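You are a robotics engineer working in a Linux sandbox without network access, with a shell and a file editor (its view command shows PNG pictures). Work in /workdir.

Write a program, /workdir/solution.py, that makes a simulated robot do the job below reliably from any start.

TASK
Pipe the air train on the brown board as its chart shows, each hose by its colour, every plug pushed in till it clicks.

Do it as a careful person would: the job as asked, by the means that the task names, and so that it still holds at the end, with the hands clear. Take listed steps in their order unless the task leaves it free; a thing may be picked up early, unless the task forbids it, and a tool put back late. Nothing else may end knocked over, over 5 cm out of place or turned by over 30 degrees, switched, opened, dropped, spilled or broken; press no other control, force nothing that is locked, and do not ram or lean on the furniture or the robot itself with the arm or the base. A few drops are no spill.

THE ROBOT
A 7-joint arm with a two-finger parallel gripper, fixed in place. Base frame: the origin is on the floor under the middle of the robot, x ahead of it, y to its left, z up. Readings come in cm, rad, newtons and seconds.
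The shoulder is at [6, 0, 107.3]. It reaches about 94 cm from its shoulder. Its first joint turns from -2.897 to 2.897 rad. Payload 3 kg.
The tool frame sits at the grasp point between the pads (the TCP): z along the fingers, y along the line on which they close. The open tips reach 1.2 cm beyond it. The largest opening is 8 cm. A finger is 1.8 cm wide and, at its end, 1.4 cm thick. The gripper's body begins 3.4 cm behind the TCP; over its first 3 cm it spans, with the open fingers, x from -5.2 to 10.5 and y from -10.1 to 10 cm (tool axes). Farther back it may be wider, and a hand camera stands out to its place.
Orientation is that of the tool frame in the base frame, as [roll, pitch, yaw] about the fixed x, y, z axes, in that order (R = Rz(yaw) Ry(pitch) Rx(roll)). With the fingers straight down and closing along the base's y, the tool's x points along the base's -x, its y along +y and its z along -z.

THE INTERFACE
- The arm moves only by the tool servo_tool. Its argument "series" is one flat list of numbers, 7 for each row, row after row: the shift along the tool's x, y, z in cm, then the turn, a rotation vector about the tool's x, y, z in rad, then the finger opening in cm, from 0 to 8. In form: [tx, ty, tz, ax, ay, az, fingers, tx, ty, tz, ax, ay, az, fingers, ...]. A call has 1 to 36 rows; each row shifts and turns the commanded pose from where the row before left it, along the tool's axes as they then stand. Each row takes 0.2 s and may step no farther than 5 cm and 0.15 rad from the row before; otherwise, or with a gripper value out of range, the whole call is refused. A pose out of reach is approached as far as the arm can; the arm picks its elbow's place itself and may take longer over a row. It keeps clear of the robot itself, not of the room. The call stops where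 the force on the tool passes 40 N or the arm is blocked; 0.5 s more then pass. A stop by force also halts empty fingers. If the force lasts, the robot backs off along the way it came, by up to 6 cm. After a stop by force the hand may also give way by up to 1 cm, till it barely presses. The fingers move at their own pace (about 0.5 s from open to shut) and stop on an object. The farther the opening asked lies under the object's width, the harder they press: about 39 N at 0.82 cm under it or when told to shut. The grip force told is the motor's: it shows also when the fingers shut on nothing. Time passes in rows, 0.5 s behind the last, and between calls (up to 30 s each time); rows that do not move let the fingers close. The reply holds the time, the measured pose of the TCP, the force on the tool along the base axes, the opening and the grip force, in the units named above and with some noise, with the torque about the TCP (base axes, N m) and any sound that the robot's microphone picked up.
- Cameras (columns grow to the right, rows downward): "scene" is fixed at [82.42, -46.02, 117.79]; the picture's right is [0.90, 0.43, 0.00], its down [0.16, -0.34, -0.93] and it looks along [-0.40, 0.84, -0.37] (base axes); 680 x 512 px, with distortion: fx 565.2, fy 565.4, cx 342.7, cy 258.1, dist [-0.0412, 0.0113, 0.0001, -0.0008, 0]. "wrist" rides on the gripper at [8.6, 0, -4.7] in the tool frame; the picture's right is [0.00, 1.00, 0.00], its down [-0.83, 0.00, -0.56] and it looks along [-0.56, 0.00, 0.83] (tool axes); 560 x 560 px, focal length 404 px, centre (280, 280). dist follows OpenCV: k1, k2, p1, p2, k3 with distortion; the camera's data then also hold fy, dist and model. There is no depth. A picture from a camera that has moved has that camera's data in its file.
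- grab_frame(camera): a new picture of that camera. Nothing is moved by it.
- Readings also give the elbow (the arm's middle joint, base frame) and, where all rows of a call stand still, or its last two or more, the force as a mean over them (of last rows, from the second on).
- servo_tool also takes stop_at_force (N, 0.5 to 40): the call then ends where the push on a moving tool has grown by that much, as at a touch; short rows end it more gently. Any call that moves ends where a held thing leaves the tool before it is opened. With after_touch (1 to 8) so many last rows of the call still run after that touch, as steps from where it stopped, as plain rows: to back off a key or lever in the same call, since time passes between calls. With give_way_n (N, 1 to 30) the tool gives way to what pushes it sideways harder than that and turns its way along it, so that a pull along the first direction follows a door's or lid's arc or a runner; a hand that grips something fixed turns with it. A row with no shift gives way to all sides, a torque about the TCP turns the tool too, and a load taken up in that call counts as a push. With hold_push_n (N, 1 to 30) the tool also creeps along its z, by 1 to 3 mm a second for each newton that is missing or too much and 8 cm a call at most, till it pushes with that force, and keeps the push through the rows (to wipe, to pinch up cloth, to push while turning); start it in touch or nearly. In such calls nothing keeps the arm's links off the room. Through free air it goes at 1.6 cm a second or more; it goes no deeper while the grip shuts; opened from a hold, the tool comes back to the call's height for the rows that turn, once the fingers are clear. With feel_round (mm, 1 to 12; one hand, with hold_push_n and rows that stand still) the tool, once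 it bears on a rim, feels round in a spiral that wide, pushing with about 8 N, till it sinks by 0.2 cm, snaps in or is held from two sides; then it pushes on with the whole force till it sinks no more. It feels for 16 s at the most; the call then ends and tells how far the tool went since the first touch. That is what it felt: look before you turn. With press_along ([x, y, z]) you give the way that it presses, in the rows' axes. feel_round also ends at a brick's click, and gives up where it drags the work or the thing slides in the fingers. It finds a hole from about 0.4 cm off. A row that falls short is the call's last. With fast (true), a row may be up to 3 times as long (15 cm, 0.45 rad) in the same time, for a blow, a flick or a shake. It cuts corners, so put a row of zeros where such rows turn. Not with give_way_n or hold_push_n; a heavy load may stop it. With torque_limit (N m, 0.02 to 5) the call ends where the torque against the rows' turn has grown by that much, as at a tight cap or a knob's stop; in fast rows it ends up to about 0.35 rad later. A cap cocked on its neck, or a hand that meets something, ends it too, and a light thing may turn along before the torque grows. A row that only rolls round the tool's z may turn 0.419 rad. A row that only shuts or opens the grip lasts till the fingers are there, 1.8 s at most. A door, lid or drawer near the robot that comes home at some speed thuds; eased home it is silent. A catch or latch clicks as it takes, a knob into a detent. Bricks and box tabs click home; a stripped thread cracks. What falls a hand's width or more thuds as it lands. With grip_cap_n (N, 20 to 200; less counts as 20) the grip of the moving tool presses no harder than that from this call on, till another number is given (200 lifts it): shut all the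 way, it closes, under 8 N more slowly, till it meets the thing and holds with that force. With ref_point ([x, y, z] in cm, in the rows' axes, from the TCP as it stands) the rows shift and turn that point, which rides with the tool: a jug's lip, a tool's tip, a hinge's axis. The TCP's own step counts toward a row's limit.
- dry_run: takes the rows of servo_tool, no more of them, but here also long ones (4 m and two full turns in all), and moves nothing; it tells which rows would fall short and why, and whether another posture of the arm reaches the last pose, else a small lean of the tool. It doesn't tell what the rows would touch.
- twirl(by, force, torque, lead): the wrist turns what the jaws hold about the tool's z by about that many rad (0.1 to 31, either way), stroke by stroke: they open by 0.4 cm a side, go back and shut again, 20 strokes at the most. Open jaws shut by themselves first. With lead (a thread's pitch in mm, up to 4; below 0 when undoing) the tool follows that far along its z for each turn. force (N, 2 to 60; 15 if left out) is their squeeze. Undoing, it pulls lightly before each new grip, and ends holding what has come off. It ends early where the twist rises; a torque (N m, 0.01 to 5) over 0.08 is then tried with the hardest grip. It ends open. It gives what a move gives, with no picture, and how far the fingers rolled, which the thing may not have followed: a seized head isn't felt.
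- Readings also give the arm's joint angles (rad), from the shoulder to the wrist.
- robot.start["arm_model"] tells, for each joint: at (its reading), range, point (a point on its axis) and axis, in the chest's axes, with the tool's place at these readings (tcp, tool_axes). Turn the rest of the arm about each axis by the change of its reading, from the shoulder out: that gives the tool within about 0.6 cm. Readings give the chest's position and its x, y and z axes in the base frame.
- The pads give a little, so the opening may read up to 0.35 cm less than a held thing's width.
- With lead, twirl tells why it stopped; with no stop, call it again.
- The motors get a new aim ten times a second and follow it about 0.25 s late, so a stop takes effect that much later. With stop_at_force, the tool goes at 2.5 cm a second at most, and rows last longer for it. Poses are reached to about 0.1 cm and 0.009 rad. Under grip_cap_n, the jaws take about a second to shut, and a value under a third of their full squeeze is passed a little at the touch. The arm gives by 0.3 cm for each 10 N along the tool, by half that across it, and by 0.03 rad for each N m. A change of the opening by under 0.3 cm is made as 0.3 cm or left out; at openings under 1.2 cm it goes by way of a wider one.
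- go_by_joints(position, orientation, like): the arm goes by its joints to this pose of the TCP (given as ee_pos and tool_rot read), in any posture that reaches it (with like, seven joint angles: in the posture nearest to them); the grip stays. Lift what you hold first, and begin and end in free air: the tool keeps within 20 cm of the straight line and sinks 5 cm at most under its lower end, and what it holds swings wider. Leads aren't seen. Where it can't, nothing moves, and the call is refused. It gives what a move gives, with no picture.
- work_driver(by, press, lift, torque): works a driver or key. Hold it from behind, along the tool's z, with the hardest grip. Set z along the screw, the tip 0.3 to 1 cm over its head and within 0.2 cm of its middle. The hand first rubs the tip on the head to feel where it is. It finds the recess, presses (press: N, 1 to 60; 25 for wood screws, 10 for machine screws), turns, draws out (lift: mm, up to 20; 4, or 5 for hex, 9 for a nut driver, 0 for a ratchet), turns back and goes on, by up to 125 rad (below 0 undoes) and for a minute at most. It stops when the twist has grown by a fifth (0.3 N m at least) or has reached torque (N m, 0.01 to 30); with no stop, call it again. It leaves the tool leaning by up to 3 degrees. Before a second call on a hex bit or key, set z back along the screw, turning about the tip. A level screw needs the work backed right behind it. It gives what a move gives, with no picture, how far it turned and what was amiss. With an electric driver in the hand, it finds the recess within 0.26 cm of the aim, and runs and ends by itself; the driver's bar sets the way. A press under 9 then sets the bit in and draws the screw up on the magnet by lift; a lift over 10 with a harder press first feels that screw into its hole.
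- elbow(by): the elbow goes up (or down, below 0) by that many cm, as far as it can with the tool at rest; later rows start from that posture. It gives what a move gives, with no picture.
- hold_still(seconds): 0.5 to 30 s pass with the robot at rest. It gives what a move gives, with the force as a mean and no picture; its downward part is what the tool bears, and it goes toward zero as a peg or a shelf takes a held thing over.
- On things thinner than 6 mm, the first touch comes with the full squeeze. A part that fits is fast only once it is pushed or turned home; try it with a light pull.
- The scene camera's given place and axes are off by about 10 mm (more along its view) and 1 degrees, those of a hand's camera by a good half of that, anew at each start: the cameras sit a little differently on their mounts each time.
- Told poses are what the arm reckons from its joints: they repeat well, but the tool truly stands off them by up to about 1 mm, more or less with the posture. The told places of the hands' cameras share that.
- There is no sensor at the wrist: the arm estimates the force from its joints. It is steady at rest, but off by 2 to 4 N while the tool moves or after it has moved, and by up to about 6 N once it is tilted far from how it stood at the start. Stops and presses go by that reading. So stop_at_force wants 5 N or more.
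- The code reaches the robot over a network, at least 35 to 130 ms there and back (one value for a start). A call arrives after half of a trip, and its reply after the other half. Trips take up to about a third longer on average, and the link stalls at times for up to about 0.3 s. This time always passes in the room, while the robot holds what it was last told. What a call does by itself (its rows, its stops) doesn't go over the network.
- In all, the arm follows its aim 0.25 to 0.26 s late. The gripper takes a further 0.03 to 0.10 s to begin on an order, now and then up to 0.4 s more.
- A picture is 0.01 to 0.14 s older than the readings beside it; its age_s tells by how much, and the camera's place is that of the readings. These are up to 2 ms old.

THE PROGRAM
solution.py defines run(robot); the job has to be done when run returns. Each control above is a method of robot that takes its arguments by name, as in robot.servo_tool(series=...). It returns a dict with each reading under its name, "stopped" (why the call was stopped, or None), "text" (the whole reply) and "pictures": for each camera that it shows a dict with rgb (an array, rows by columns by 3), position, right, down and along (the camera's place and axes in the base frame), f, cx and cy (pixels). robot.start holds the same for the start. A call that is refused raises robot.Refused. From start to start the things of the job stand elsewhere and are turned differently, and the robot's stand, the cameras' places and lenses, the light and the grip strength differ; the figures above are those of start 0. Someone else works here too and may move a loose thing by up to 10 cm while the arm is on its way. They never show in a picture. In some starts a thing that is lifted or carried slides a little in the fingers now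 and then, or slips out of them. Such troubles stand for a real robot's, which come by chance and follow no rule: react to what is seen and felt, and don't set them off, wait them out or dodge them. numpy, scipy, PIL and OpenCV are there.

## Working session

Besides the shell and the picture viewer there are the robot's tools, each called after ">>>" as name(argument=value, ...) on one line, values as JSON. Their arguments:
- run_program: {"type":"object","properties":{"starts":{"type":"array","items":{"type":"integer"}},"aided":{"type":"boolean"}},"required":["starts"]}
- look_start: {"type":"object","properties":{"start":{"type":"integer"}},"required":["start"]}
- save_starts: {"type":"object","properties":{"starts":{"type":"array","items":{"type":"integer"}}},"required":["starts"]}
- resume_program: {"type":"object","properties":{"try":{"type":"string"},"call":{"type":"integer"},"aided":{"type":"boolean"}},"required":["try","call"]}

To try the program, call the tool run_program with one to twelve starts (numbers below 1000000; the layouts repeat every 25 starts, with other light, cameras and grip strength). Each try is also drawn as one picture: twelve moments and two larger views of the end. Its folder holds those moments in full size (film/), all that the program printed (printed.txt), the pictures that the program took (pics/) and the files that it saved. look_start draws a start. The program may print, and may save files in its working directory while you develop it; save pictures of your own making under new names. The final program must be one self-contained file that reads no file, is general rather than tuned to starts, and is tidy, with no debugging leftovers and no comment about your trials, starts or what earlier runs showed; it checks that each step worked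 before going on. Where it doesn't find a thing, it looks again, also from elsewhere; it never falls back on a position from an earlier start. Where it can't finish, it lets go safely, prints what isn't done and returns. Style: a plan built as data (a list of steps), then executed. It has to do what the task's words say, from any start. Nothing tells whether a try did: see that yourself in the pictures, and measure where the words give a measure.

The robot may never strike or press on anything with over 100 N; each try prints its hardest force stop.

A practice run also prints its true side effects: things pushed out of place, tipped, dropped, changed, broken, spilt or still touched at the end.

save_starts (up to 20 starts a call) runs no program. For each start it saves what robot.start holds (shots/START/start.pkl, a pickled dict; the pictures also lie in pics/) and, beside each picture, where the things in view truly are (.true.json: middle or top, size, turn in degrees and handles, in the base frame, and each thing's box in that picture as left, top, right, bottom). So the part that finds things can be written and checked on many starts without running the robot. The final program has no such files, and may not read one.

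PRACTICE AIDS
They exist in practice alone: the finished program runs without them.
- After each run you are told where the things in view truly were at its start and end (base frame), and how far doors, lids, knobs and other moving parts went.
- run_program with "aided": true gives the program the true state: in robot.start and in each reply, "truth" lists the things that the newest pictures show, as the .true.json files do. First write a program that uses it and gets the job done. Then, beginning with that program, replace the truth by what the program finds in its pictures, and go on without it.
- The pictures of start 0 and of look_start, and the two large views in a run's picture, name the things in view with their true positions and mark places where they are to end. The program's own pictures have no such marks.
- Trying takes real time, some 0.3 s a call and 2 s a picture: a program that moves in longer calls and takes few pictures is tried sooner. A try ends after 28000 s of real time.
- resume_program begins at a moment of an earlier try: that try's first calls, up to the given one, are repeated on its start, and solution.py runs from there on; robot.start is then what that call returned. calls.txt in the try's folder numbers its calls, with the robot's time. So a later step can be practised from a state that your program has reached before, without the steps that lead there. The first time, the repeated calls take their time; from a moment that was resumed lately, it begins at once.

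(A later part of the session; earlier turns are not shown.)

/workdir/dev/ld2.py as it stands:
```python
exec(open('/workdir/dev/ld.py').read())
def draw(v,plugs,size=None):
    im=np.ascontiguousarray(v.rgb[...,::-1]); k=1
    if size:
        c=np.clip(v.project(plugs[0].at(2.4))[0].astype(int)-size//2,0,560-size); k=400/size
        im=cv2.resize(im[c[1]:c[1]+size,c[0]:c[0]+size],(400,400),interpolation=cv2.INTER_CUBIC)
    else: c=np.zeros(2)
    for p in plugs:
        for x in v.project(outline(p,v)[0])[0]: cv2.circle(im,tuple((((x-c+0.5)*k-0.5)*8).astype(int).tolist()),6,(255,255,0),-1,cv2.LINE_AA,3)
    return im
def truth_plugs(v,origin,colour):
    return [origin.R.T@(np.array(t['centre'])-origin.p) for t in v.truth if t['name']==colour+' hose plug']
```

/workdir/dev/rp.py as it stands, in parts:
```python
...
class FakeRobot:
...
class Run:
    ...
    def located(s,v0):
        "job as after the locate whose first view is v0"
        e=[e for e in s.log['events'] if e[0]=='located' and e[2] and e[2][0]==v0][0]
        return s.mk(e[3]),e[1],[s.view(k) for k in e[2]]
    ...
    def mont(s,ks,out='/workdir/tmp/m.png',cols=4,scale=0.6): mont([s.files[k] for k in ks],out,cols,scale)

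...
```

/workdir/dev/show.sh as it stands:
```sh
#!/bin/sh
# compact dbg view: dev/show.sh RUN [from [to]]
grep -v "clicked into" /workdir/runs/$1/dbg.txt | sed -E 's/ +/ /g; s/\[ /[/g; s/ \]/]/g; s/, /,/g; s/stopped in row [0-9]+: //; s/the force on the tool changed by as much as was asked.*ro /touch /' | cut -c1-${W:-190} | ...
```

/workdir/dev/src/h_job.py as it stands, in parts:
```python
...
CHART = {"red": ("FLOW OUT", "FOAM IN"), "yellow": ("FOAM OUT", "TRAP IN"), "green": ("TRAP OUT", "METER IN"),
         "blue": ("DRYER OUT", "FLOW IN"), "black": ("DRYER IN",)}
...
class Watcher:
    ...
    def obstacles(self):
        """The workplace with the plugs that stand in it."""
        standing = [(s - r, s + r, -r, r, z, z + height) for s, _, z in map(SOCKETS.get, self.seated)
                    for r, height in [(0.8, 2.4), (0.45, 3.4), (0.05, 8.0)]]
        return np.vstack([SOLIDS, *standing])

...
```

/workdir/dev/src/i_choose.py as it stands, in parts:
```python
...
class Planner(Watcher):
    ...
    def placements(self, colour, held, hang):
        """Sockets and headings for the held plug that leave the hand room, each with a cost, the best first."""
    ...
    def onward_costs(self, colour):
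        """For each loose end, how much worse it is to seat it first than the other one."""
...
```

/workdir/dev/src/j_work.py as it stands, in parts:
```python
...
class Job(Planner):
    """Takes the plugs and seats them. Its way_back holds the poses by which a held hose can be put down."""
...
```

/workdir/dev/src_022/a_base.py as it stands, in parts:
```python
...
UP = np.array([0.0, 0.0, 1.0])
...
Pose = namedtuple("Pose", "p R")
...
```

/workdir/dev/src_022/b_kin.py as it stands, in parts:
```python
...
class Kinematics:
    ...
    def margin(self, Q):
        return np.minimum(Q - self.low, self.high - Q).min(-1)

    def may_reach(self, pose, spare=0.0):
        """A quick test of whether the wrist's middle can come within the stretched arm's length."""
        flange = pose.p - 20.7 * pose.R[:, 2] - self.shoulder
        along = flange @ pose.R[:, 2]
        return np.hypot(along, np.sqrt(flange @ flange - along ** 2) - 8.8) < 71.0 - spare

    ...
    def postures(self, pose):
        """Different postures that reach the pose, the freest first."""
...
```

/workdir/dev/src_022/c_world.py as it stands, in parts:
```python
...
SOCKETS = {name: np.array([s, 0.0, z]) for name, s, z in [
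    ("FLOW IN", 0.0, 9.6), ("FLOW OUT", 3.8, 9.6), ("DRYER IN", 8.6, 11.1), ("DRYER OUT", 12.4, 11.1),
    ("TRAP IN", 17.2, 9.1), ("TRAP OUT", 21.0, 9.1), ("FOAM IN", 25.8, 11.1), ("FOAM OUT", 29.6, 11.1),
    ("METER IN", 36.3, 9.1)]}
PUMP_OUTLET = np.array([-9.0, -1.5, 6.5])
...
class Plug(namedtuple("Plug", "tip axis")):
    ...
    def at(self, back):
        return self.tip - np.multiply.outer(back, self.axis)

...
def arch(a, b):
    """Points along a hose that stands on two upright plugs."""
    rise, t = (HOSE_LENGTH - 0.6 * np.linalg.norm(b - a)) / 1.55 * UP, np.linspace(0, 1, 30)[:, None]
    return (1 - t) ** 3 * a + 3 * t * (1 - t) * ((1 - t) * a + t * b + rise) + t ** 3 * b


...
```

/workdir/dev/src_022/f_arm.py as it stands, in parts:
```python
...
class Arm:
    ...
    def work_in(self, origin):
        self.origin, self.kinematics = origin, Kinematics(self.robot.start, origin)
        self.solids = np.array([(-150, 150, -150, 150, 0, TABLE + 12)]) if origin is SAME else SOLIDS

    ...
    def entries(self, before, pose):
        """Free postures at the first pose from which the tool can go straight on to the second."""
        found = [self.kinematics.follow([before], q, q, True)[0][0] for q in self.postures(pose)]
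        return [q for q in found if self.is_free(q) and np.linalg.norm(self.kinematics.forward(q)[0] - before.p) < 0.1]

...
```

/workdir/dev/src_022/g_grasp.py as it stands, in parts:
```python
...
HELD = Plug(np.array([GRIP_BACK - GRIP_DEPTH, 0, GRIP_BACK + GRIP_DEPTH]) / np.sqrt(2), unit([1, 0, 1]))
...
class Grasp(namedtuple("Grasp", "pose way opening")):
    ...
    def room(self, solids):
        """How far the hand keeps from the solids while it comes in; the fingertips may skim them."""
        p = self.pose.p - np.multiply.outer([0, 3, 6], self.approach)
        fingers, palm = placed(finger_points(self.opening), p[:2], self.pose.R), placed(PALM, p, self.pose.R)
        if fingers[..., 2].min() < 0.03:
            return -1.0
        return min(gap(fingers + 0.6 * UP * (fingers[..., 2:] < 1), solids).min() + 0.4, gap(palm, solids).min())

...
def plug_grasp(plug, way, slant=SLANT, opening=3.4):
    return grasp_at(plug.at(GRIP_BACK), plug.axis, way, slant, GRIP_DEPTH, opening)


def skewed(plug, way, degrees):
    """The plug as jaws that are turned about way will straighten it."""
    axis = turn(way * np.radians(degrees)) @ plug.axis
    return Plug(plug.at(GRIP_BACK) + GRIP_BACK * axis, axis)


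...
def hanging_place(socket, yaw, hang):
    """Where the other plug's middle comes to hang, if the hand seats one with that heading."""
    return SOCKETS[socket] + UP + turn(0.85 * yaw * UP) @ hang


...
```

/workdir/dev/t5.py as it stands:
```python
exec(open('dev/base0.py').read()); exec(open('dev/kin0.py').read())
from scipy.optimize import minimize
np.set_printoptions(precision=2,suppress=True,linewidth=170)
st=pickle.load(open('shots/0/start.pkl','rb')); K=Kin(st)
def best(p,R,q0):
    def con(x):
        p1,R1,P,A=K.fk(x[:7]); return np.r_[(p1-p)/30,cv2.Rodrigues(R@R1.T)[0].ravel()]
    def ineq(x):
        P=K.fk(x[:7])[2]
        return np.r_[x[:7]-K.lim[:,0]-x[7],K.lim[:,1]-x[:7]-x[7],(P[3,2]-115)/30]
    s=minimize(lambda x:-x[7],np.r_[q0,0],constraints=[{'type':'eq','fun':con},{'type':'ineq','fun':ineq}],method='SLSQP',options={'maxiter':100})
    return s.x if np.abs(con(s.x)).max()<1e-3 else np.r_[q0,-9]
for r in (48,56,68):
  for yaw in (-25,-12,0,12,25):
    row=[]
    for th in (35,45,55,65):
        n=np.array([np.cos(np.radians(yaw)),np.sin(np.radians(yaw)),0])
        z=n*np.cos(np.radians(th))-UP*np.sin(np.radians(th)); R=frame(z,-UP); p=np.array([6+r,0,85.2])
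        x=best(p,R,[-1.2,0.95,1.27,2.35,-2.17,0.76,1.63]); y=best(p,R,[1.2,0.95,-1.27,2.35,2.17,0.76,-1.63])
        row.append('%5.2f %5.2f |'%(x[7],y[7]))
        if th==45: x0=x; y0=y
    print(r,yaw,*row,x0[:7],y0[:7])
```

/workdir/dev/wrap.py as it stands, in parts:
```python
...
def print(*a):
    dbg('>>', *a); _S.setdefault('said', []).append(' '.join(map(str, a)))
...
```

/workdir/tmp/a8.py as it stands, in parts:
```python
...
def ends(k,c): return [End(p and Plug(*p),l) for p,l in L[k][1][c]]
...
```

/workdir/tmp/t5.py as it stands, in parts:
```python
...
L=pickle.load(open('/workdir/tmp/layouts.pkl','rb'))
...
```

```bash
cd /workdir; cat dev/rp.py; cat tmp/t5.py; cat tmp/ed.py; ls runs | tail -20; ls shots
```

```text
# replay helper: R=Run('runs/016_start0'); R.view(k); job,seen=R.job(event_index)
exec(open('/workdir/dev/ld2.py').read())
import os
class FakeRobot:
    class Refused(Exception): pass
    def __init__(s,start): s.start=start
class Run:
    def __init__(s,d):
        if not d.startswith('/'): d='/workdir/runs/'+d.replace('runs/','')
        s.d=d; s.log=pickle.load(open(d+'/log.pkl','rb')); s.files=sorted([f for f in glob.glob(d+'/pics/*_wrist.png') if not os.path.basename(f).startswith('000')],key=lambda f:int(os.path.basename(f).split('_')[0]))
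        s.start=s.log.get('start') or pickle.load(open('/workdir/shots/%d/start.pkl'%(int(d.split('start')[1])%25),'rb'))
    def view(s,k):
        x=s.log['views'][k]; v=View(dict(rgb=cv2.imread(s.files[k])[...,::-1].copy(),f=x['f'],cx=280.,cy=280.),Pose(*x['camera']),Pose(*x['tool']),x['opening']); v.index=k; v.truth=x['truth']; v.origin=Pose(*x['origin']); return v
    def sights(s): return [e for e in s.log['events'] if e[0]=='sight']
    def mk(s,st):
        j=Job(FakeRobot(s.start)); j.arm.work_in(Pose(*st['origin'])); j.seated=set(st['seated']); j.hanging.update(st['hanging']); j.awkward=st.get('awkward',[]); j.picks={c:Pick(None,0,None,*p) for c,p in st.get('picks',{}).items()}; j.arm.arches=dict(st['arches']); j.under=st['under']
        j.ends={c:[End(p and Plug(*p),l) for p,l in es] for c,es in st['ends'].items()}
        j.arm.mount=Pose(*st['mount']); j.arm.reading=dict(s.start,**st['reading']); j.arm.opening=st['opening']
        return j
    def located(s,v0):
        "job as after the locate whose first view is v0"
        e=[e for e in s.log['events'] if e[0]=='located' and e[2] and e[2][0]==v0][0]
        return s.mk(e[3]),e[1],[s.view(k) for k in e[2]]
    def sighted(s,v0):
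        e=[e for e in s.sights() if e[2] and e[2][0]==v0][0]
        return s.mk(e[4]),e[1],[s.view(k) for k in e[2]],e[3]
    def mont(s,ks,out='/workdir/tmp/m.png',cols=4,scale=0.6): mont([s.files[k] for k in ks],out,cols,scale)

class SimRobot:
    "kinematic stand-in: joints follow orders"
    class Refused(Exception): pass
    def __init__(s,start,q,verbose=True):
        s.start=start; s.k=Kinematics(start,SAME); s.q=np.array(q,float); s.w=8.; s.verbose=verbose; s.moves=[]
        p,R,_,_=s.k.forward(s.q); s.pose=Pose(p[0],R[0])
    def ik(s,pose):
        for _ in range(15):
            e,J=s.k._miss(s.q[None],pose.p,pose.R); w=np.array([1,1,1,30,30,30.]); e,J=e[0]*w,J[0]*w[:,None]
            s.q=np.clip(s.q-np.linalg.solve(J.T@J+np.eye(7),J.T@e),s.k.low,s.k.high)
        s.pose=pose
    def reply(s): return {'ee_pos':s.pose.p,'tool_rot':Rot.from_matrix(s.pose.R).as_euler('xyz'),'joint angles':s.q.copy(),'opening':s.w,'stopped':None,'text':''}
    def go_by_joints(s,position,orientation,like):
        s.moves.append((s.q.copy(),np.array(like)))
        s.q=np.array(like); s.ik(Pose(np.array(position),Rot.from_euler('xyz',orientation).as_matrix()))
        if s.verbose: print('   go',s.q.round(2),np.round(position,1))
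        return s.reply()
    def servo_tool(s,series,**k):
        for r in np.reshape(series,(-1,7)): s.ik(compose(s.pose,Pose(r[:3],turn(r[3:6])))); s.w=max(r[6],1.38)
        return s.reply()
    def hold_still(s,seconds): return s.reply()
def simulate(j,start,verbose=True):
    j.arm.robot=SimRobot(start,j.arm.joints,verbose); j.arm.reading=j.arm.robot.reply(); return j.arm.robot
exec(open('/workdir/dev/rp.py').read())
import sys
L=pickle.load(open('/workdir/tmp/layouts.pkl','rb'))
def G(r): return 'skew %d way %s slant %.0f open %.1f %s %.0f hang %s'%(r.skew,r.grasp.way.round(1),np.degrees(np.arcsin(skewed(r.plug,r.grasp.way,r.skew).axis @ r.grasp.pose.R[:, 2])),r.grasp.opening,r.socket,np.degrees(r.yaw),None if r.hang is None else r.hang.round(1))
if __name__=='__main__' and 'NOMAIN' not in globals():
  for k in map(int,sys.argv[1:]):
    o,H=L[k]
    j=Job(FakeRobot(pickle.load(open('/workdir/shots/%d/start.pkl'%k,'rb')))); j.arm.work_in(Pose(*o))
    j.ends={c:[End(p and Plug(*p),l) for p,l in es] if c!='black' else [] for c,es in H.items()}
    print('start',k,j.arm.kinematics.shoulder)
    for c in ['red','yellow','green','blue']:
        t=time.time(); r=j.choose_pick(c,2.5); t1=time.time()-t
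        P=' '.join('%+.0f:%.1f %s %.0f'%(e.hang[0],x[0],x[1],np.degrees(x[2])) for e in j.ends[c] if e.plug for x in [j.placement(c,HELD,e.hang)])
        if r: print('  ',c,P,'|',G(r),'%.1fs'%t1)
        else:
            try:
                t=time.time(); r=j.choose_move(c,[]); print('  ',c,P,'| MOVE %+.0f arc'%r[0].wanted.hang[0], r[0].arc, r[0].point[:2].round(), 'by', (r[2][-1].p - r[1].pose.p)[:2].round(), 'turn %.0f' % np.degrees(Rot.from_matrix(r[2][-1].R @ r[1].pose.R.T).as_rotvec()[2]),'%.1f+%.1fs'%(t1,time.time()-t))
            except Trouble as e: print('  ',c,P,e,time.time()-t)
        j.seated|=set(CHART[c]); j.ends[c]=[]; j.arm.arches[c]=arch(*[SOCKETS[x]+3.4*UP for x in CHART[c]])
def sub(f,a,b):
    f='/workdir/dev/src/'+f+'.py' if '/' not in f else f
    s=open(f).read(); assert s.count(a)==1,(f,a,s.count(a)); open(f,'w').write(s.replace(a,b))
def cut(f,a,b,new):
    f='/workdir/dev/src/'+f+'.py' if '/' not in f else f
    s=open(f).read(); i=s.index(a); j=s.index(b,i) if b else len(s); open(f,'w').write(s[:i]+new+s[j:])
012_start0
013_start0
014_start0
015_start0
016_start0
017_start0
018_start0
018_start2
018_start3
019_start2
020_start0
020_start2
020_start3
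020_start5
021_start2
022_start1
022_start10
022_start4
022_start6
023_start12
0
1
10
11
12
13
14
2
3
4
5
6
7
8
9
```

```bash
cd /workdir; W=230 dev/show.sh 022_start10 | grep -v refused | grep -v '^ ' | head -70; cat > tmp/v1.py <<'E'
exec(open('/workdir/dev/rp.py').read())
R=Run('022_start4'); R.mont([17,18,19,21,22,23,24,25],cols=4,scale=0.6)
E
python tmp/v1.py
```

```text
[31 #29 v9] board [31.68 47.05 74.04] shoulder [15.06 -51.45 33.25] mount [0.46 -0.22 -0.3]
[64 #58 v17] survey {'red': [(True,38),(True,38)],'yellow': [(True,38),(True,38)],'green': [(True,38),(True,38)],'blue': [(True,38),(True,38)],'black': [(True,38)]} set()
[93 #68 v20] located red [17,18,19] (([8.4,-14.4,0.8],[1.0,0.05,-0.04]),38,[6.0,-6.8]) (([9.0,-9.6,0.8],[1.0,0.06,-0.04]),38,[-6.1,-5.3]) err [0.2,0.1]
[93 #68 v20] MOVE arc 18 [-10.48 -11.61 0.32] z [0. 0. -1.] by [1.5 -13.5 -0.] turn 36 top 25 2s
[130 #93 v24] located red [21,22,23] (([2.6,-9.5,0.7],[0.7,0.72,-0.0]),38,[-8.0,-7.7]) (([7.1,-16.4,0.8],[0.75,0.66,0.01]),38,[8.5,-8.2]) err [0.1,0.1]
[130 #93 v24] pick [2.58 -9.52 0.7] way [-0.08 0.07 -0.99] skew 0 slant 45 3.4 room 0.8 hose 0.83 FOAM IN 50 [-7.96 0. -7.67] 1s
[171 #121 v28] into FOAM IN depths [0.08 0.76 0.74 1.24] off [-0.07 -0.09]
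[198 #139 v31] located red [28,29,30] (([19.9,-5.0,3.9],[0.17,0.17,-0.97]),15,np.False_) err [0.1]
[198 #139 v31] pick [19.93 -5.02 3.87] way [-0.03 0.98 0.17] skew 16 slant 54 3.4 room 0.9 hose 0.30 FLOW OUT 10 1s
[248 #172 v35] into FLOW OUT depths [0.09 0.78 0.78 1.32] off [-0.04 -0.04]
[265 #185 v38] located yellow [35,36,37] (([27.1,-14.3,0.6],[-0.85,-0.52,-0.04]),38,[0.5,-4.0]) (([25.2,-9.9,0.7],[-0.86,-0.51,-0.04]),38,[8.0,-10.6]) err [0.2,0.0]
[265 #185 v38] MOVE arc 18 [44.26 -7.45 0.32] z [0. 0. -1.] by [3. -18. 0.] turn -60 top 25 2s
[332 #230 v48] located yellow [45,46,47] (([45.9,-6.0,0.9],[-0.11,0.97,-0.23]),38,[-8.5,-8.0]) err [0.2] truth [[48.3,-19.9,-20.7],[45.9,-6.2,0.9]]
[332 #230 v48] pick [45.88 -5.98 0.93] way [0.03 -0.23 -0.97] skew 0 slant 45 3.4 room 1.5 hose 0.98 FOAM OUT 50 [-8.5 0. -7.97] 0s
[375 #258 v52] into FOAM OUT depths [0.26 1.29] off [-0.08 -0.08]
[394 #273 v55] located yellow [52,53,54] (([23.2,-5.4,2.5],[0.06,-0.28,-0.96]),38,np.False_) err [0.1]
[394 #273 v55] pick [23.17 -5.36 2.46] way [0.02 0.96 -0.28] skew 0 slant 40 3.4 room 1.0 hose 0.79 TRAP IN 10 0s
[443 #305 v59] into TRAP IN depths [0.32 0.92 1.39] off [-0.03 -0.03]
[446 #308 v59] other posture [0.84 -0.02 -0.62 2.56 1.25 0.63 -1.79] [0.52 -0.02 -0.3 2.57 1.25 0.64 -1.8]
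[459 #317 v62] located green [59,60,61] (([56.5,-14.3,0.8],[0.15,-0.99,-0.01]),38,[-6.1,-5.4]) (([51.6,-14.2,0.8],[0.13,-0.99,-0.02]),38,[5.7,-6.7]) err [0.2,0.2]
[459 #317 v62] pick [56.52 -14.31 0.79] way [-0. 0.01 -1.] skew 0 slant 45 3.4 room 1.2 hose 0.57 METER IN 50 [-6.06 0. -5.44] 0s
[500 #346 v66] into METER IN depths [0.05 0.81 0.79 1.29] off [-0.06 -0.16]
[517 #360 v69] located green [66,67,68] (([31.9,-3.8,5.4],[0.15,0.19,-0.97]),14,np.False_) err [0.1]
[517 #360 v69] pick [31.89 -3.8 5.41] way [0.07 0.98 0.21] skew 8 slant 45 3.4 room 0.6 hose 0.35 TRAP OUT 0 1s
[557 #389 v73] into TRAP OUT depths [0.1 0.68 0.68 0.88 1.34] off [-0.01 -0.08]
[577 #405 v76] located blue [73,74,75] (([48.4,-0.9,0.8],[0.09,-1.0,-0.02]),38,[-6.0,-6.2]) (([44.1,-0.7,0.8],[0.14,-0.99,-0.02]),38,[5.5,-6.6]) err [0.3,0.2]
[577 #405 v76] MOVE arc -2 [48.36 -0.57 0.82] z [-0.18 0.4 -0.9] by [4.5 -9. 0.] turn -24 top 6 3s
[613 #429 v80] located blue [77,78,79] (([52.9,-9.9,0.8],[0.04,-1.0,-0.01]),38,[-6.8,-6.5]) (([44.7,-8.4,0.7],[-0.22,-0.97,0.0]),38,[7.2,-6.9]) err [0.2,0.2]
[613 #429 v80] pick [52.85 -9.88 0.81] way [-0. 0.01 -1.] skew 0 slant 45 3.4 room 1.2 hose 0.69 DRYER OUT 30 [-6.81 0. -6.48] 1s
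[659 #462 v84] into DRYER OUT depths [-0.01 0.59 0.57 0.87 1.28] off [-0.05 -0.22]
[680 #478 v87] located blue [84,85,86] (([7.1,-2.7,6.1],[0.2,0.16,-0.97]),38,np.False_) err [0.1]
[680 #478 v87] pick [7.08 -2.65 6.11] way [0.17 0.97 0.19] skew 0 slant 45 3.4 room 0.3 hose 0.52 FLOW IN -10 1s
[697 #488 v88] ! servo_tool [] touch [3.2,-4.1,2.2] w 3.37
[698 #488 v88] >> pipe the blue hose: the open hand stopped short of its grasp
[728 #508 v91] located blue [88,89,90] (([7.1,-2.7,6.1],[0.21,0.16,-0.97]),38,np.False_) err [0.0]
[728 #508 v91] UNPLUG
[751 #522 v91] ! servo_tool ['heard: pop'] [2.4,-2.4,1.2] w 1.39
[756 #524 v91] ! servo_tool ['heard: thud'] [2.7,-3.1,1.2] w 2.59
[760 #525 v91] laid down [15. -10.82 29.3]
[795 #554 v100] located blue [97,98,99] (([5.5,-6.0,1.8],[-0.68,0.69,0.23]),38,[6.2,-9.5]) (([8.1,-5.0,2.1],[0.04,1.0,0.08]),38,[-4.3,-5.2]) err [0.2,0.2]
[795 #554 v100] pick [8.06 -5.02 2.15] way [-0.2 0.09 -0.97] skew 16 slant 45 3.4 room 0.9 hose 0.48 DRYER OUT 20 [-4.33 0. -5.15] 2s
[811 #565 v102] held [1.34 -0.04 2.64] change [-0.34 -0.04 -0.34] th 45.2 w 1.39
[852 #584 v104] into DRYER OUT depths [-0.02 0.26 0.23 0.78 0.77 1.33] off [0.03 -0.27]
[871 #599 v107] located blue [104,105,106] (([7.8,-2.5,5.9],[0.41,0.12,-0.91]),38,np.False_) err [0.1]
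[871 #599 v107] UNPLUG
[892 #610 v107] ! servo_tool ['heard: pop'] [2.9,-1.8,2.3] w 1.39
[898 #613 v107] ! servo_tool ['heard: thud'] [2.6,-1.3,2.8] w 2.59
[901 #613 v107] laid down [14.19 -11.13 29.31]
[937 #637 v113] located blue [110,111,112] (([10.9,-8.0,0.9],[-0.98,0.17,-0.06]),38,[5.3,-10.2]) (([9.3,-10.0,0.8],[-0.72,0.69,-0.04]),38,[-7.4,-10.6]) err [0.2,0.1]
[937 #637 v113] pick [9.26 -10.03 0.81] way [0.1 0.05 -0.99] skew 16 slant 45 3.4 room 1.1 hose 1.17 DRYER OUT 30 [-7.35 0. -10.63] 2s
[1015 #681 v117] into DRYER OUT depths [0.15 0.7 0.66 0.77 1.35] off [-0.04 -0.44]
[1035 #695 v120] located blue [117,118,119] (([6.7,-2.9,3.3],[0.47,0.19,-0.86]),38,np.False_) err [0.2]
[1035 #695 v120] pick [6.72 -2.94 3.29] way [0. 0.98 0.21] skew 16 slant 59 3.4 room 0.4 hose 0.01 FLOW IN 0 4s
[1051 #704 v122] held [1.05 -0.56 3.31] change [-0.1 -0.71 -0.19] th 58.7 w 1.56
[1058 #711 v123] >> pipe the blue hose: the blue plug doesn't sit right in the fingers
[1087 #732 v126] located blue [123,124,125] (([6.6,-2.8,3.3],[0.48,0.2,-0.85]),38,np.False_) err [0.1]
[1087 #732 v126] pick [6.63 -2.83 3.3] way [-0.01 0.97 0.23] skew 16 slant 59 3.4 room 0.3 hose 0.01 FLOW IN 0 4s
[1104 #741 v128] held [0.97 -0.64 3.35] change [-0.09 -0.72 -0.18] th 59.0 w 1.58
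[1110 #748 v129] held [1.15 -0.69 3.5] change [0.17 -0.05 0.15] th 59.0 w 1.4
[1114 #751 v130] >> pipe the blue hose: the blue plug doesn't sit right in the fingers
[1124 #757 v130] into FLOW IN depths [8.28] off [7.56 -2.28]
[1147 #773 v133] located blue [130,131,132] (([6.5,-2.7,3.3],[0.47,0.21,-0.85]),38,np.False_) err [0.1]
[1147 #773 v133] UNPLUG
[1163 #779 v133] ! servo_tool ['heard: pop'] [2.9,-1.6,1.5] w 1.39
[1181 #789 v133] laid down [47.62 -16.03 6.21]
[1192 #799 v136] located blue [133,134,135] (([42.4,-15.9,0.9],[-0.99,0.08,-0.1]),38,[-7.7,-12.0]) (([41.5,-11.8,0.7],[-0.87,-0.49,-0.02]),38,[7.1,-10.3]) err [0.2,0.1]
[1192 #799 v136] pick [41.54 -11.83 0.74] way [0.02 0.01 -1.] skew 16 slant 45 3.4 room 0.9 hose 0.75 DRYER OUT -20 [7.08 0. -10.33] 1s
[1209 #810 v138] held [1.93 0.08 3.12] change [0.13 0.15 0.12] th 45.0 w 1.38
[1265 #841 v140] into DRYER OUT depths [0.06 0.64 0.65 0.65 0.68 0.87 0.92 0.95 0.99 1.42] off [-0.04 0.37]
[1300 #864 v143] located blue [140,141,142] (([16.6,-2.6,3.2],[-0.47,0.29,-0.83]),38,np.False_) err [0.2]
```

View /workdir/tmp/m.png

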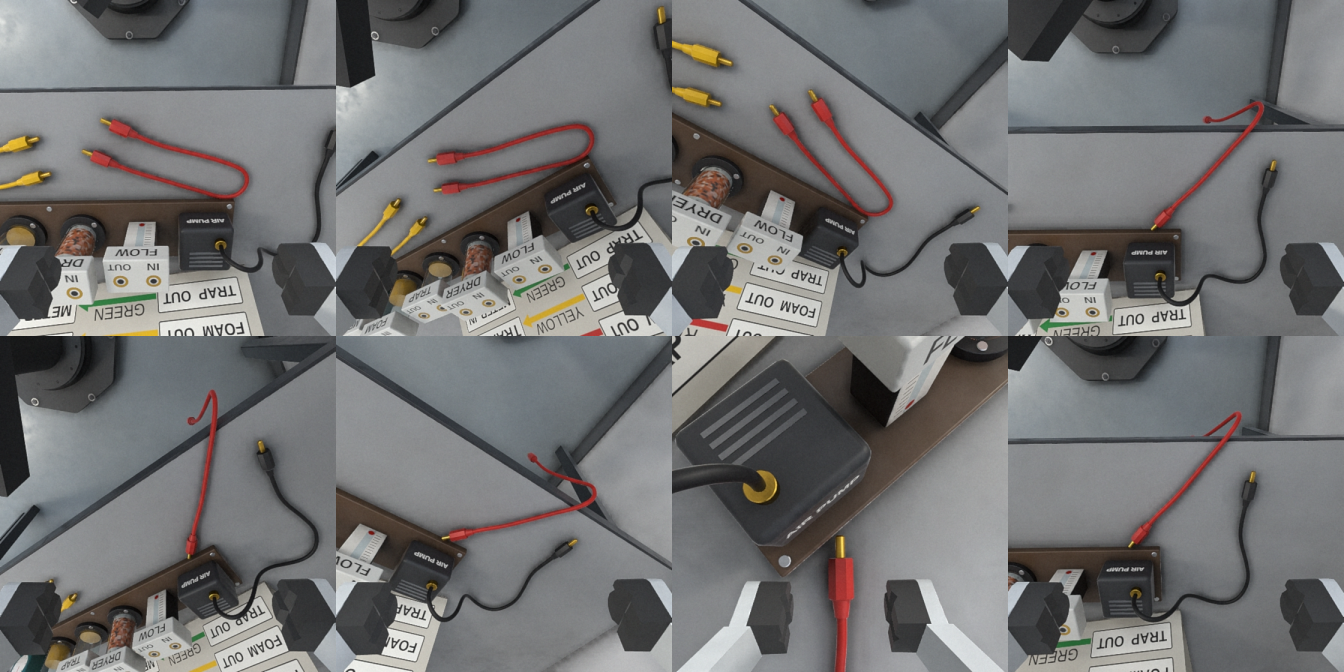

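```bash
cd /workdir; time python tmp/t5.py 0 1 2 3 4 5 6 10 12 13 2>&1 | cut -c1-190
```

```text
start 0 [ 14.94 -56.32  33.23]
   red +6:5.4 FOAM IN -50 -6:1.3 FOAM IN 50 | skew 0 way [-0.   0.1 -1. ] slant 45 open 3.4 FOAM IN 50 hang [-6.4  0.  -5.6] 0.5s
   yellow -6:1.4 FOAM OUT 50 +6:8.5 FOAM OUT 0 | skew 8 way [-0.   0.1 -1. ] slant 45 open 3.4 FOAM OUT 50 hang [-6.3  0.  -5.7] 0.7s
   green -3:8.7 METER IN 50 +5:3.4 METER IN 0 | skew -16 way [ 0.1  0.1 -1. ] slant 45 open 3.4 METER IN 0 hang [ 4.9  0.  -4. ] 2.0s
   blue +6:7.5 DRYER OUT -30 -7:6.1 DRYER OUT 30 | MOVE -7 arc 2 [51.  6.] by [  2. -12.] turn -12 0.8+2.4s
start 1 [ 15.12 -56.31  33.27]
   red +6:5.3 FOAM IN -50 -8:0.9 FOAM IN 50 | MOVE -8 arc 17 [-19.  -7.] by [-8. -9.] turn 24 1.0+1.9s
   yellow -2:12.6 FOAM OUT 50 +8:11.0 FOAM OUT 0 | skew 24 way [-0.   0.1 -1. ] slant 45 open 3.4 FOAM OUT 50 hang [-2.2  0.  -4. ] 1.7s
   green -6:4.0 METER IN 50 +7:6.4 METER IN 0 | skew 0 way [-0.1  0.1 -1. ] slant 45 open 3.4 METER IN 50 hang [-5.9  0.  -5.3] 0.4s
   blue -6:6.6 DRYER OUT 30 +6:7.8 DRYER OUT -30 | skew 0 way [-0. -0. -1.] slant 45 open 3.4 DRYER OUT 30 hang [-6.2  0.  -5.7] 1.0s
start 2 [  5.12 -56.43  33.15]
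   red +6:3.7 FOAM IN -50 -7:1.1 FOAM IN 50 | MOVE +6 arc -2 [  6. -16.] by [-4.  0.] turn 0 0.7+1.1s
   yellow -6:1.5 FOAM OUT 50 +6:7.9 FOAM OUT 0 | skew 0 way [-0.   0.1 -1. ] slant 45 open 3.4 FOAM OUT 50 hang [-6.2  0.  -5.9] 0.5s
   green +8:7.1 METER IN 0 +1:18.2 METER IN 0 | skew 0 way [-0.1 -0.  -1. ] slant 35 open 3.4 METER IN -10 hang [  8.2   0.  -11.7] 1.6s
   blue -6:6.4 DRYER OUT 30 | MOVE -6 arc -2 [50. -3.] by [ -6. -10.] turn -48 0.5+2.0s
start 3 [ 30.03 -61.28  33.29]
   red +6:6.7 FOAM IN -30 -7:1.0 FOAM IN 50 | skew -24 way [ 0.   0.1 -1. ] slant 45 open 3.4 FOAM IN 50 hang [-6.7  0.  -5.9] 1.2s
   yellow -6:1.5 FOAM OUT 50 +6:8.8 FOAM OUT 0 | skew 0 way [-0.1  0.1 -1. ] slant 45 open 3.4 FOAM OUT 50 hang [-6.2  0.  -5.5] 0.5s
   green +6:5.8 METER IN 0 -6:4.0 METER IN 50 | skew 0 way [ 0. -0. -1.] slant 45 open 3.4 METER IN 50 hang [-6.2  0.  -5.9] 0.3s
   blue +6:7.9 DRYER OUT -10 -6:6.5 DRYER OUT 30 | MOVE -6 arc -2 [50. -2.] by [  6. -10.] turn 0 2.4+3.7s
start 4 [ 15.03 -51.57  33.26]
   red -7:1.3 FOAM IN 50 +4:6.4 FOAM IN -40 | MOVE -7 arc 20 [-13.  -8.] by [-15. -10.] turn 36 0.6+12.0s
   yellow -5:2.3 FOAM OUT 50 +6:9.5 FOAM OUT 0 | skew 16 way [ 0.   0.1 -1. ] slant 45 open 3.4 FOAM OUT 50 hang [-5.1  0.  -4.9] 0.7s
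   green -2:14.6 METER IN 50 +5:4.1 METER IN 0 | MOVE +5 arc 10 [57. -4.] by [3. 3.] turn 0 1.2+1.8s
   blue +6:7.0 DRYER OUT -20 -6:6.8 DRYER OUT 30 | skew 0 way [ 0.  0. -1.] slant 45 open 3.4 DRYER OUT 30 hang [-6.  0. -5.] 0.6s
start 5 [ 10.1  -61.46  33.32]
   red +6:3.9 FOAM IN -50 -6:1.3 FOAM IN 50 | skew -8 way [ 0.   0.1 -1. ] slant 45 open 3.4 FOAM IN 50 hang [-6.4  0.  -5.9] 0.6s
   yellow -6:1.5 FOAM OUT 50 +6:8.6 FOAM OUT 0 | skew 0 way [-0.1  0.  -1. ] slant 40 open 3.4 FOAM OUT 50 hang [-6.1  0.  -5.3] 0.6s
   green +6:6.1 METER IN 0 -6:4.2 METER IN 50 | skew -24 way [-0.  0. -1.] slant 40 open 3.4 METER IN 50 hang [-6.1  0.  -5.9] 0.5s
   blue +6:6.5 DRYER OUT -30 -6:6.8 DRYER OUT 30 | MOVE -6 arc -2 [49. -1.] by [14. -7.] turn 48 1.4+2.5s
start 6 [  5.03 -56.3   33.29]
   red -6:1.3 FOAM IN 50 +6:4.1 FOAM IN -50 | skew -8 way [ 0.   0.1 -1. ] slant 45 open 3.4 FOAM IN 50 hang [-6.3  0.  -5.6] 0.6s
   yellow +1:17.3 TRAP IN 10 +8:11.2 FOAM OUT 0 | MOVE +8 arc 18 [ 47. -12.] by [ 8. -9.] turn -24 0.9+1.6s
   green +6:5.8 METER IN 0 -6:3.7 METER IN 50 | skew 0 way [-0.1 -0.  -1. ] slant 40 open 3.4 METER IN 50 hang [-6.1  0.  -5.2] 0.8s
   blue -0:19.1 DRYER OUT 0 +8:7.5 DRYER OUT -40 | MOVE +8 arc -2 [44. -8.] by [ 9. -5.] turn 24 1.4+2.0s
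start 10 [ 15.08 -51.43  33.31]
   red -6:1.5 FOAM IN 50 +6:5.1 FOAM IN -40 | MOVE -6 arc 18 [-11. -12.] by [  2. -14.] turn 36 1.0+2.0s
   yellow +1:18.4 FOAM OUT 0 +8:11.2 FOAM OUT 0 | MOVE +8 arc 18 [44. -8.] by [  8. -15.] turn -48 0.9+1.7s
   green +6:5.7 METER IN 0 -6:4.0 METER IN 50 | skew 0 way [ 0. -0. -1.] slant 45 open 3.4 METER IN 50 hang [-6.3  0.  -6. ] 0.4s
   blue -6:6.7 DRYER OUT 30 +6:7.1 DRYER OUT -20 | MOVE -6 arc -2 [48. -5.] by [ 2. -5.] turn -24 3.2+2.3s
start 12 [  9.99 -66.3   33.15]
   red -6:1.6 FOAM IN 50 +6:3.9 FOAM IN -50 | skew 0 way [-0.  0. -1.] slant 45 open 3.4 FOAM IN -50 hang [ 5.8  0.  -6.5] 0.7s
   yellow -6:1.3 FOAM OUT 50 +6:8.5 FOAM OUT 0 | skew 8 way [-0.   0.1 -1. ] slant 45 open 3.4 FOAM OUT 50 hang [-6.3  0.  -5.7] 0.6s
   green -6:5.2 METER IN 50 -6:5.2 METER IN 50 | skew 0 way [ 0.1  0.1 -1. ] slant 45 open 3.4 METER IN 50 hang [-5.8  0.  -6.5] 0.5s
   blue -3:11.6 DRYER OUT 20 +3:9.2 FLOW IN -50 | MOVE +3 arc -2 [50. -2.] by [10. -5.] turn 36 1.6+1.4s
start 13 [ 15.69 -59.5   33.11]
   red +6:3.6 FLOW OUT -50 -6:1.6 FOAM IN 50 | skew 0 way [-0.1  0.1 -1. ] slant 45 open 3.4 FLOW OUT -50 hang [ 5.8  0.  -6.8] 1.1s
   yellow +6:8.2 FOAM OUT 0 -6:1.6 FOAM OUT 50 | skew 0 way [ 0.  0. -1.] slant 45 open 3.4 FOAM OUT 50 hang [-6.1  0.  -5.8] 0.4s
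   green -6:3.7 METER IN 50 +6:5.7 METER IN 0 | skew 0 way [-0.1 -0.1 -1. ] slant 45 open 3.4 METER IN 50 hang [-6.3  0.  -5.6] 0.5s
   blue -7:6.5 DRYER OUT 30 +8:2.8 FLOW IN -50 | MOVE -7 arc -2 [51. -1.] by [ -2. -12.] turn -24 0.5+2.2s
real	1m30.698s
user	1m25.522s
sys	0m1.692s
```

```bash
cd /workdir; cat > tmp/b1.py <<'E'
exec(open('/workdir/dev/rp.py').read())
for run,v0 in [('022_start4',17),('022_start10',17),('022_start10',35),('022_start10',73)]:
    R=Run(run); j,c,views=R.located(v0); k=j.arm.kinematics
    print(run,c,j.onward_costs(c))
    for e in j.ends[c]:
        for skew,slant in [(0,45),(0,35),(16,45),(-16,45)]:
            g=plug_grasp(skewed(e.plug,-UP,skew),-UP,np.radians(slant))
            Q=k.postures(g.pose)
            print('  ',e.plug.at(2.4).round(1),skew,slant,'room %.1f'%g.room(j.obstacles()),k.may_reach(g.pose),len(Q),len(j.arm.postures(g.pose)),len(j.arm.entries(g.before,g.pose)),[ (q.round(2).tolist(),round(k.margin(q),2)) for q in Q[:1]])
print(k.low,k.high)
E
python tmp/b1.py
```

```text
022_start4 red [4.39 0.  ]
   [  4.1 -16.    0.7] 0 45 room -0.1 True 4 4 4 [([1.6, 0.54, -0.31, 2.33, -0.32, 0.95, -0.36], np.float64(0.71))]
   [  4.1 -16.    0.7] 0 35 room -0.2 True 4 4 4 [([1.58, 0.46, -0.33, 2.44, -0.29, 0.74, -0.4], np.float64(0.6))]
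   [  4.1 -16.    0.7] 16 45 room -0.4 True 5 5 5 [([1.55, 0.57, -0.31, 2.26, -0.13, 1.03, -0.3], np.float64(0.77))]
   [  4.1 -16.    0.7] -16 45 room 0.8 True 4 4 4 [([1.66, 0.51, -0.33, 2.41, -0.53, 0.84, -0.39], np.float64(0.63))]
   [  6.9 -12.    0.7] 0 45 room -1.1 True 5 0 0 [([1.53, 0.58, -0.33, 2.26, -0.36, 0.95, -0.42], np.float64(0.78))]
   [  6.9 -12.    0.7] 0 35 room -1.0 True 5 5 5 [([1.51, 0.51, -0.35, 2.36, -0.32, 0.75, -0.48], np.float64(0.67))]
   [  6.9 -12.    0.7] 16 45 room -1.1 True 5 0 0 [([1.48, 0.62, -0.32, 2.18, -0.17, 1.05, -0.36], np.float64(0.86))]
   [  6.9 -12.    0.7] -16 45 room -1.3 True 4 4 4 [([1.6, 0.55, -0.37, 2.34, -0.57, 0.83, -0.46], np.float64(0.69))]
022_start10 red [3.57 0.  ]
   [  8.4 -14.4   0.8] 0 45 room 1.2 True 4 4 4 [([1.63, 0.47, -0.39, 2.5, -0.82, 0.71, -0.39], np.float64(0.54))]
   [  8.4 -14.4   0.8] 0 35 room 1.2 True 4 4 4 [([1.61, 0.43, -0.45, 2.57, -0.77, 0.51, -0.49], np.float64(0.47))]
   [  8.4 -14.4   0.8] 16 45 room -0.4 True 4 4 4 [([1.56, 0.5, -0.34, 2.42, -0.57, 0.82, -0.4], np.float64(0.61))]
   [  8.4 -14.4   0.8] -16 45 room 1.2 True 4 4 4 [([1.7, 0.46, -0.48, 2.57, -1.13, 0.59, -0.35], np.float64(0.47))]
   [ 9.  -9.6  0.8] 0 45 room -1.1 True 4 4 4 [([1.62, 0.54, -0.44, 2.39, -0.77, 0.7, -0.5], np.float64(0.65))]
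   [ 9.  -9.6  0.8] 0 35 room -1.1 True 5 5 5 [([1.59, 0.5, -0.48, 2.46, -0.69, 0.51, -0.62], np.float64(0.58))]
   [ 9.  -9.6  0.8] 16 45 room -1.1 True 5 0 0 [([1.54, 0.57, -0.37, 2.3, -0.54, 0.84, -0.49], np.float64(0.73))]
   [ 9.  -9.6  0.8] -16 45 room -1.2 True 4 4 4 [([1.72, 0.54, -0.56, 2.47, -1.05, 0.54, -0.47], np.float64(0.57))]
022_start10 yellow [7.48 0.  ]
   [ 27.1 -14.3   0.6] 0 45 room -1.0 True 4 4 4 [([0.43, 0.56, -0.11, 2.22, 0.48, 1.09, 0.17], np.float64(0.82))]
   [ 27.1 -14.3   0.6] 0 35 room -1.1 True 6 6 6 [([0.46, 0.48, -0.1, 2.34, 0.47, 0.87, 0.19], np.float64(0.69))]
   [ 27.1 -14.3   0.6] 16 45 room -0.6 True 6 6 6 [([0.39, 0.53, -0.11, 2.29, 0.67, 1.02, 0.23], np.float64(0.75))]
   [ 27.1 -14.3   0.6] -16 45 room -1.2 True 5 0 0 [([0.75, 0.62, -0.36, 2.16, 0.46, 1.19, -0.03], np.float64(0.88))]
   [25.2 -9.9  0.7] 0 45 room -1.6 True 5 0 0 [([0.5, 0.62, -0.11, 2.11, 0.53, 1.13, 0.22], np.float64(0.93))]
   [25.2 -9.9  0.7] 0 35 room -1.3 True 6 0 0 [([0.53, 0.54, -0.1, 2.23, 0.51, 0.91, 0.25], np.float64(0.8))]
   [25.2 -9.9  0.7] 16 45 room -1.4 True 6 0 0 [([0.46, 0.58, -0.11, 2.19, 0.72, 1.05, 0.29], np.float64(0.84))]
   [25.2 -9.9  0.7] -16 45 room -1.1 True 5 0 0 [([0.81, 0.69, -0.38, 2.03, 0.52, 1.25, 0.01], np.float64(1.0))]
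022_start10 blue [0.   0.09]
   [48.4 -0.9  0.8] 0 45 room -1.8 True 3 0 0 [([0.59, 1.12, -0.38, 1.21, -0.05, 1.51, -0.56], np.float64(0.6))]
   [48.4 -0.9  0.8] 0 35 room -1.4 True 4 0 0 [([0.59, 0.99, -0.37, 1.43, -0.01, 1.27, -0.58], np.float64(0.74))]
   [48.4 -0.9  0.8] 16 45 room -3.9 True 3 0 0 [([0.51, 1.2, -0.37, 1.03, 0.09, 1.68, -0.4], np.float64(0.53))]
   [48.4 -0.9  0.8] -16 45 room -1.9 True 4 0 0 [([0.66, 1.04, -0.39, 1.4, -0.2, 1.32, -0.7], np.float64(0.69))]
   [44.1 -0.7  0.8] 0 45 room -2.6 True 4 0 0 [([0.67, 1.05, -0.38, 1.34, -0.06, 1.46, -0.54], np.float64(0.68))]
   [44.1 -0.7  0.8] 0 35 room -2.1 True 4 0 0 [([0.67, 0.93, -0.37, 1.54, -0.01, 1.22, -0.56], np.float64(0.8))]
   [44.1 -0.7  0.8] 16 45 room -3.7 True 3 0 0 [([0.6, 1.11, -0.37, 1.21, 0.09, 1.6, -0.38], np.float64(0.61))]
   [44.1 -0.7  0.8] -16 45 room -2.5 True 4 0 0 [([0.74, 0.98, -0.39, 1.51, -0.2, 1.27, -0.67], np.float64(0.75))]
[-2.86 -0.75 -2.86  0.1  -2.86 -0.3  -3.65] [2.45 1.73 2.86 3.04 2.86 3.12 2.08]
```

```bash
cd /workdir; cat > tmp/b2.py <<'E'
NOMAIN=1
exec(open('/workdir/tmp/t5.py').read())
o,H=L[0]
j=Job(FakeRobot(pickle.load(open('/workdir/shots/0/start.pkl','rb')))); j.arm.work_in(Pose(*o))
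C=['red','yellow','green','blue']
from itertools import combinations
for c in C+['black']:
    for n in range(5):
        for before in combinations([x for x in C+['black'] if x!=c],n):
            if c!='black' and 'black' in before: continue
            if c=='black' and n<3: continue
            j.seated={s for x in before for s in CHART[x]}
            j.arm.arches={x:arch(*([SOCKETS[s]+3.4*UP for s in CHART[x]]+[PUMP_OUTLET])[:2]) for x in before}
            out=[]
            for sg in (-1,1):
                hang=np.array([6.2*sg,0,-5.7])
                p=j.placements(c,HELD,hang if c!='black' else None)[0]
                out.append('%+d: %.1f %-9s %3.0f %s'%(sg,p[0],p[1],np.degrees(p[2]),hanging_place(p[1],p[2],hang).round(1)))
            print('%-6s after %-22s'%(c,','.join(before)),' | '.join(out))
E
python tmp/b2.py
```

```text
red    after                        -1: 1.4 FOAM IN    50 [21.2 -4.2  6.4] | +1: 2.4 FLOW OUT  -50 [ 8.4 -4.2  4.9]
red    after yellow                 -1: 5.6 FOAM IN     0 [19.6  0.   6.4] | +1: 2.4 FLOW OUT  -50 [ 8.4 -4.2  4.9]
red    after green                  -1: 2.4 FOAM IN    40 [20.7 -3.5  6.4] | +1: 2.4 FLOW OUT  -50 [ 8.4 -4.2  4.9]
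red    after blue                   -1: 1.4 FOAM IN    50 [21.2 -4.2  6.4] | +1: 4.3 FOAM IN   -40 [30.9 -3.5  6.4]
red    after yellow,green           -1: 5.6 FOAM IN     0 [19.6  0.   6.4] | +1: 2.4 FLOW OUT  -50 [ 8.4 -4.2  4.9]
red    after yellow,blue            -1: 5.6 FOAM IN     0 [19.6  0.   6.4] | +1: 4.6 FOAM IN   -40 [30.9 -3.5  6.4]
red    after green,blue             -1: 2.4 FOAM IN    40 [20.7 -3.5  6.4] | +1: 6.6 FLOW OUT    0 [10.   0.   4.9]
red    after yellow,green,blue      -1: 5.6 FOAM IN     0 [19.6  0.   6.4] | +1: 6.6 FLOW OUT    0 [10.   0.   4.9]
yellow after                        -1: 1.4 FOAM OUT   50 [25.  -4.2  6.4] | +1: 3.3 FOAM OUT  -50 [34.2 -4.2  6.4]
yellow after red                    -1: 1.4 FOAM OUT   50 [25.  -4.2  6.4] | +1: 8.1 FOAM OUT    0 [35.8  0.   6.4]
yellow after green                  -1: 1.7 FOAM OUT   50 [25.  -4.2  6.4] | +1: 4.5 FOAM OUT  -40 [34.7 -3.5  6.4]
yellow after blue                   -1: 1.4 FOAM OUT   50 [25.  -4.2  6.4] | +1: 3.3 FOAM OUT  -50 [34.2 -4.2  6.4]
yellow after red,green              -1: 1.7 FOAM OUT   50 [25.  -4.2  6.4] | +1: 8.1 FOAM OUT    0 [35.8  0.   6.4]
yellow after red,blue               -1: 1.4 FOAM OUT   50 [25.  -4.2  6.4] | +1: 8.1 FOAM OUT    0 [35.8  0.   6.4]
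yellow after green,blue             -1: 1.7 FOAM OUT   50 [25.  -4.2  6.4] | +1: 4.5 FOAM OUT  -40 [34.7 -3.5  6.4]
yellow after red,green,blue         -1: 1.7 FOAM OUT   50 [25.  -4.2  6.4] | +1: 8.1 FOAM OUT    0 [35.8  0.   6.4]
green  after                        -1: 3.9 METER IN   50 [31.7 -4.2  4.4] | +1: 2.8 TRAP OUT  -50 [25.6 -4.2  4.4]
green  after red                    -1: 3.9 METER IN   50 [31.7 -4.2  4.4] | +1: 2.8 TRAP OUT  -50 [25.6 -4.2  4.4]
green  after yellow                 -1: 3.9 METER IN   50 [31.7 -4.2  4.4] | +1: 4.5 METER IN  -20 [42.2 -1.8  4.4]
green  after blue                   -1: 3.9 METER IN   50 [31.7 -4.2  4.4] | +1: 3.7 METER IN  -40 [41.4 -3.5  4.4]
green  after red,yellow             -1: 3.9 METER IN   50 [31.7 -4.2  4.4] | +1: 5.2 METER IN    0 [42.5  0.   4.4]
green  after red,blue               -1: 3.9 METER IN   50 [31.7 -4.2  4.4] | +1: 5.2 METER IN    0 [42.5  0.   4.4]
green  after yellow,blue            -1: 3.9 METER IN   50 [31.7 -4.2  4.4] | +1: 4.5 METER IN  -20 [42.2 -1.8  4.4]
green  after red,yellow,blue        -1: 3.9 METER IN   50 [31.7 -4.2  4.4] | +1: 5.2 METER IN    0 [42.5  0.   4.4]
blue   after                        -1: 1.4 DRYER OUT  50 [ 7.8 -4.2  6.4] | +1: 2.4 FLOW IN   -50 [ 4.6 -4.2  4.9]
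blue   after red                    -1: 2.4 DRYER OUT  40 [ 7.3 -3.5  6.4] | +1: 2.4 FLOW IN   -50 [ 4.6 -4.2  4.9]
blue   after yellow                 -1: 1.9 DRYER OUT  50 [ 7.8 -4.2  6.4] | +1: 2.4 FLOW IN   -50 [ 4.6 -4.2  4.9]
blue   after green                  -1: 2.4 DRYER OUT  40 [ 7.3 -3.5  6.4] | +1: 2.4 FLOW IN   -50 [ 4.6 -4.2  4.9]
blue   after red,yellow             -1: 6.2 DRYER OUT  30 [ 6.8 -2.7  6.4] | +1: 2.4 FLOW IN   -50 [ 4.6 -4.2  4.9]
blue   after red,green              -1: 2.7 DRYER OUT  40 [ 7.3 -3.5  6.4] | +1: 2.4 FLOW IN   -50 [ 4.6 -4.2  4.9]
blue   after yellow,green           -1: 4.9 DRYER OUT  50 [ 7.8 -4.2  6.4] | +1: 2.4 FLOW IN   -50 [ 4.6 -4.2  4.9]
blue   after red,yellow,green       -1: 6.6 DRYER OUT  30 [ 6.8 -2.7  6.4] | +1: 2.4 FLOW IN   -50 [ 4.6 -4.2  4.9]
black  after red,yellow,green       -1: 0.0 DRYER IN    0 [2.4 0.  6.4] | +1: 0.0 DRYER IN    0 [14.8  0.   6.4]
black  after red,yellow,blue        -1: 0.0 DRYER IN    0 [2.4 0.  6.4] | +1: 0.0 DRYER IN    0 [14.8  0.   6.4]
black  after red,green,blue         -1: 0.0 DRYER IN    0 [2.4 0.  6.4] | +1: 0.0 DRYER IN    0 [14.8  0.   6.4]
black  after yellow,green,blue      -1: 0.0 DRYER IN    0 [2.4 0.  6.4] | +1: 0.0 DRYER IN    0 [14.8  0.   6.4]
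black  after red,yellow,green,blue  -1: 0.0 DRYER IN    0 [2.4 0.  6.4] | +1: 0.0 DRYER IN    0 [14.8  0.   6.4]
```

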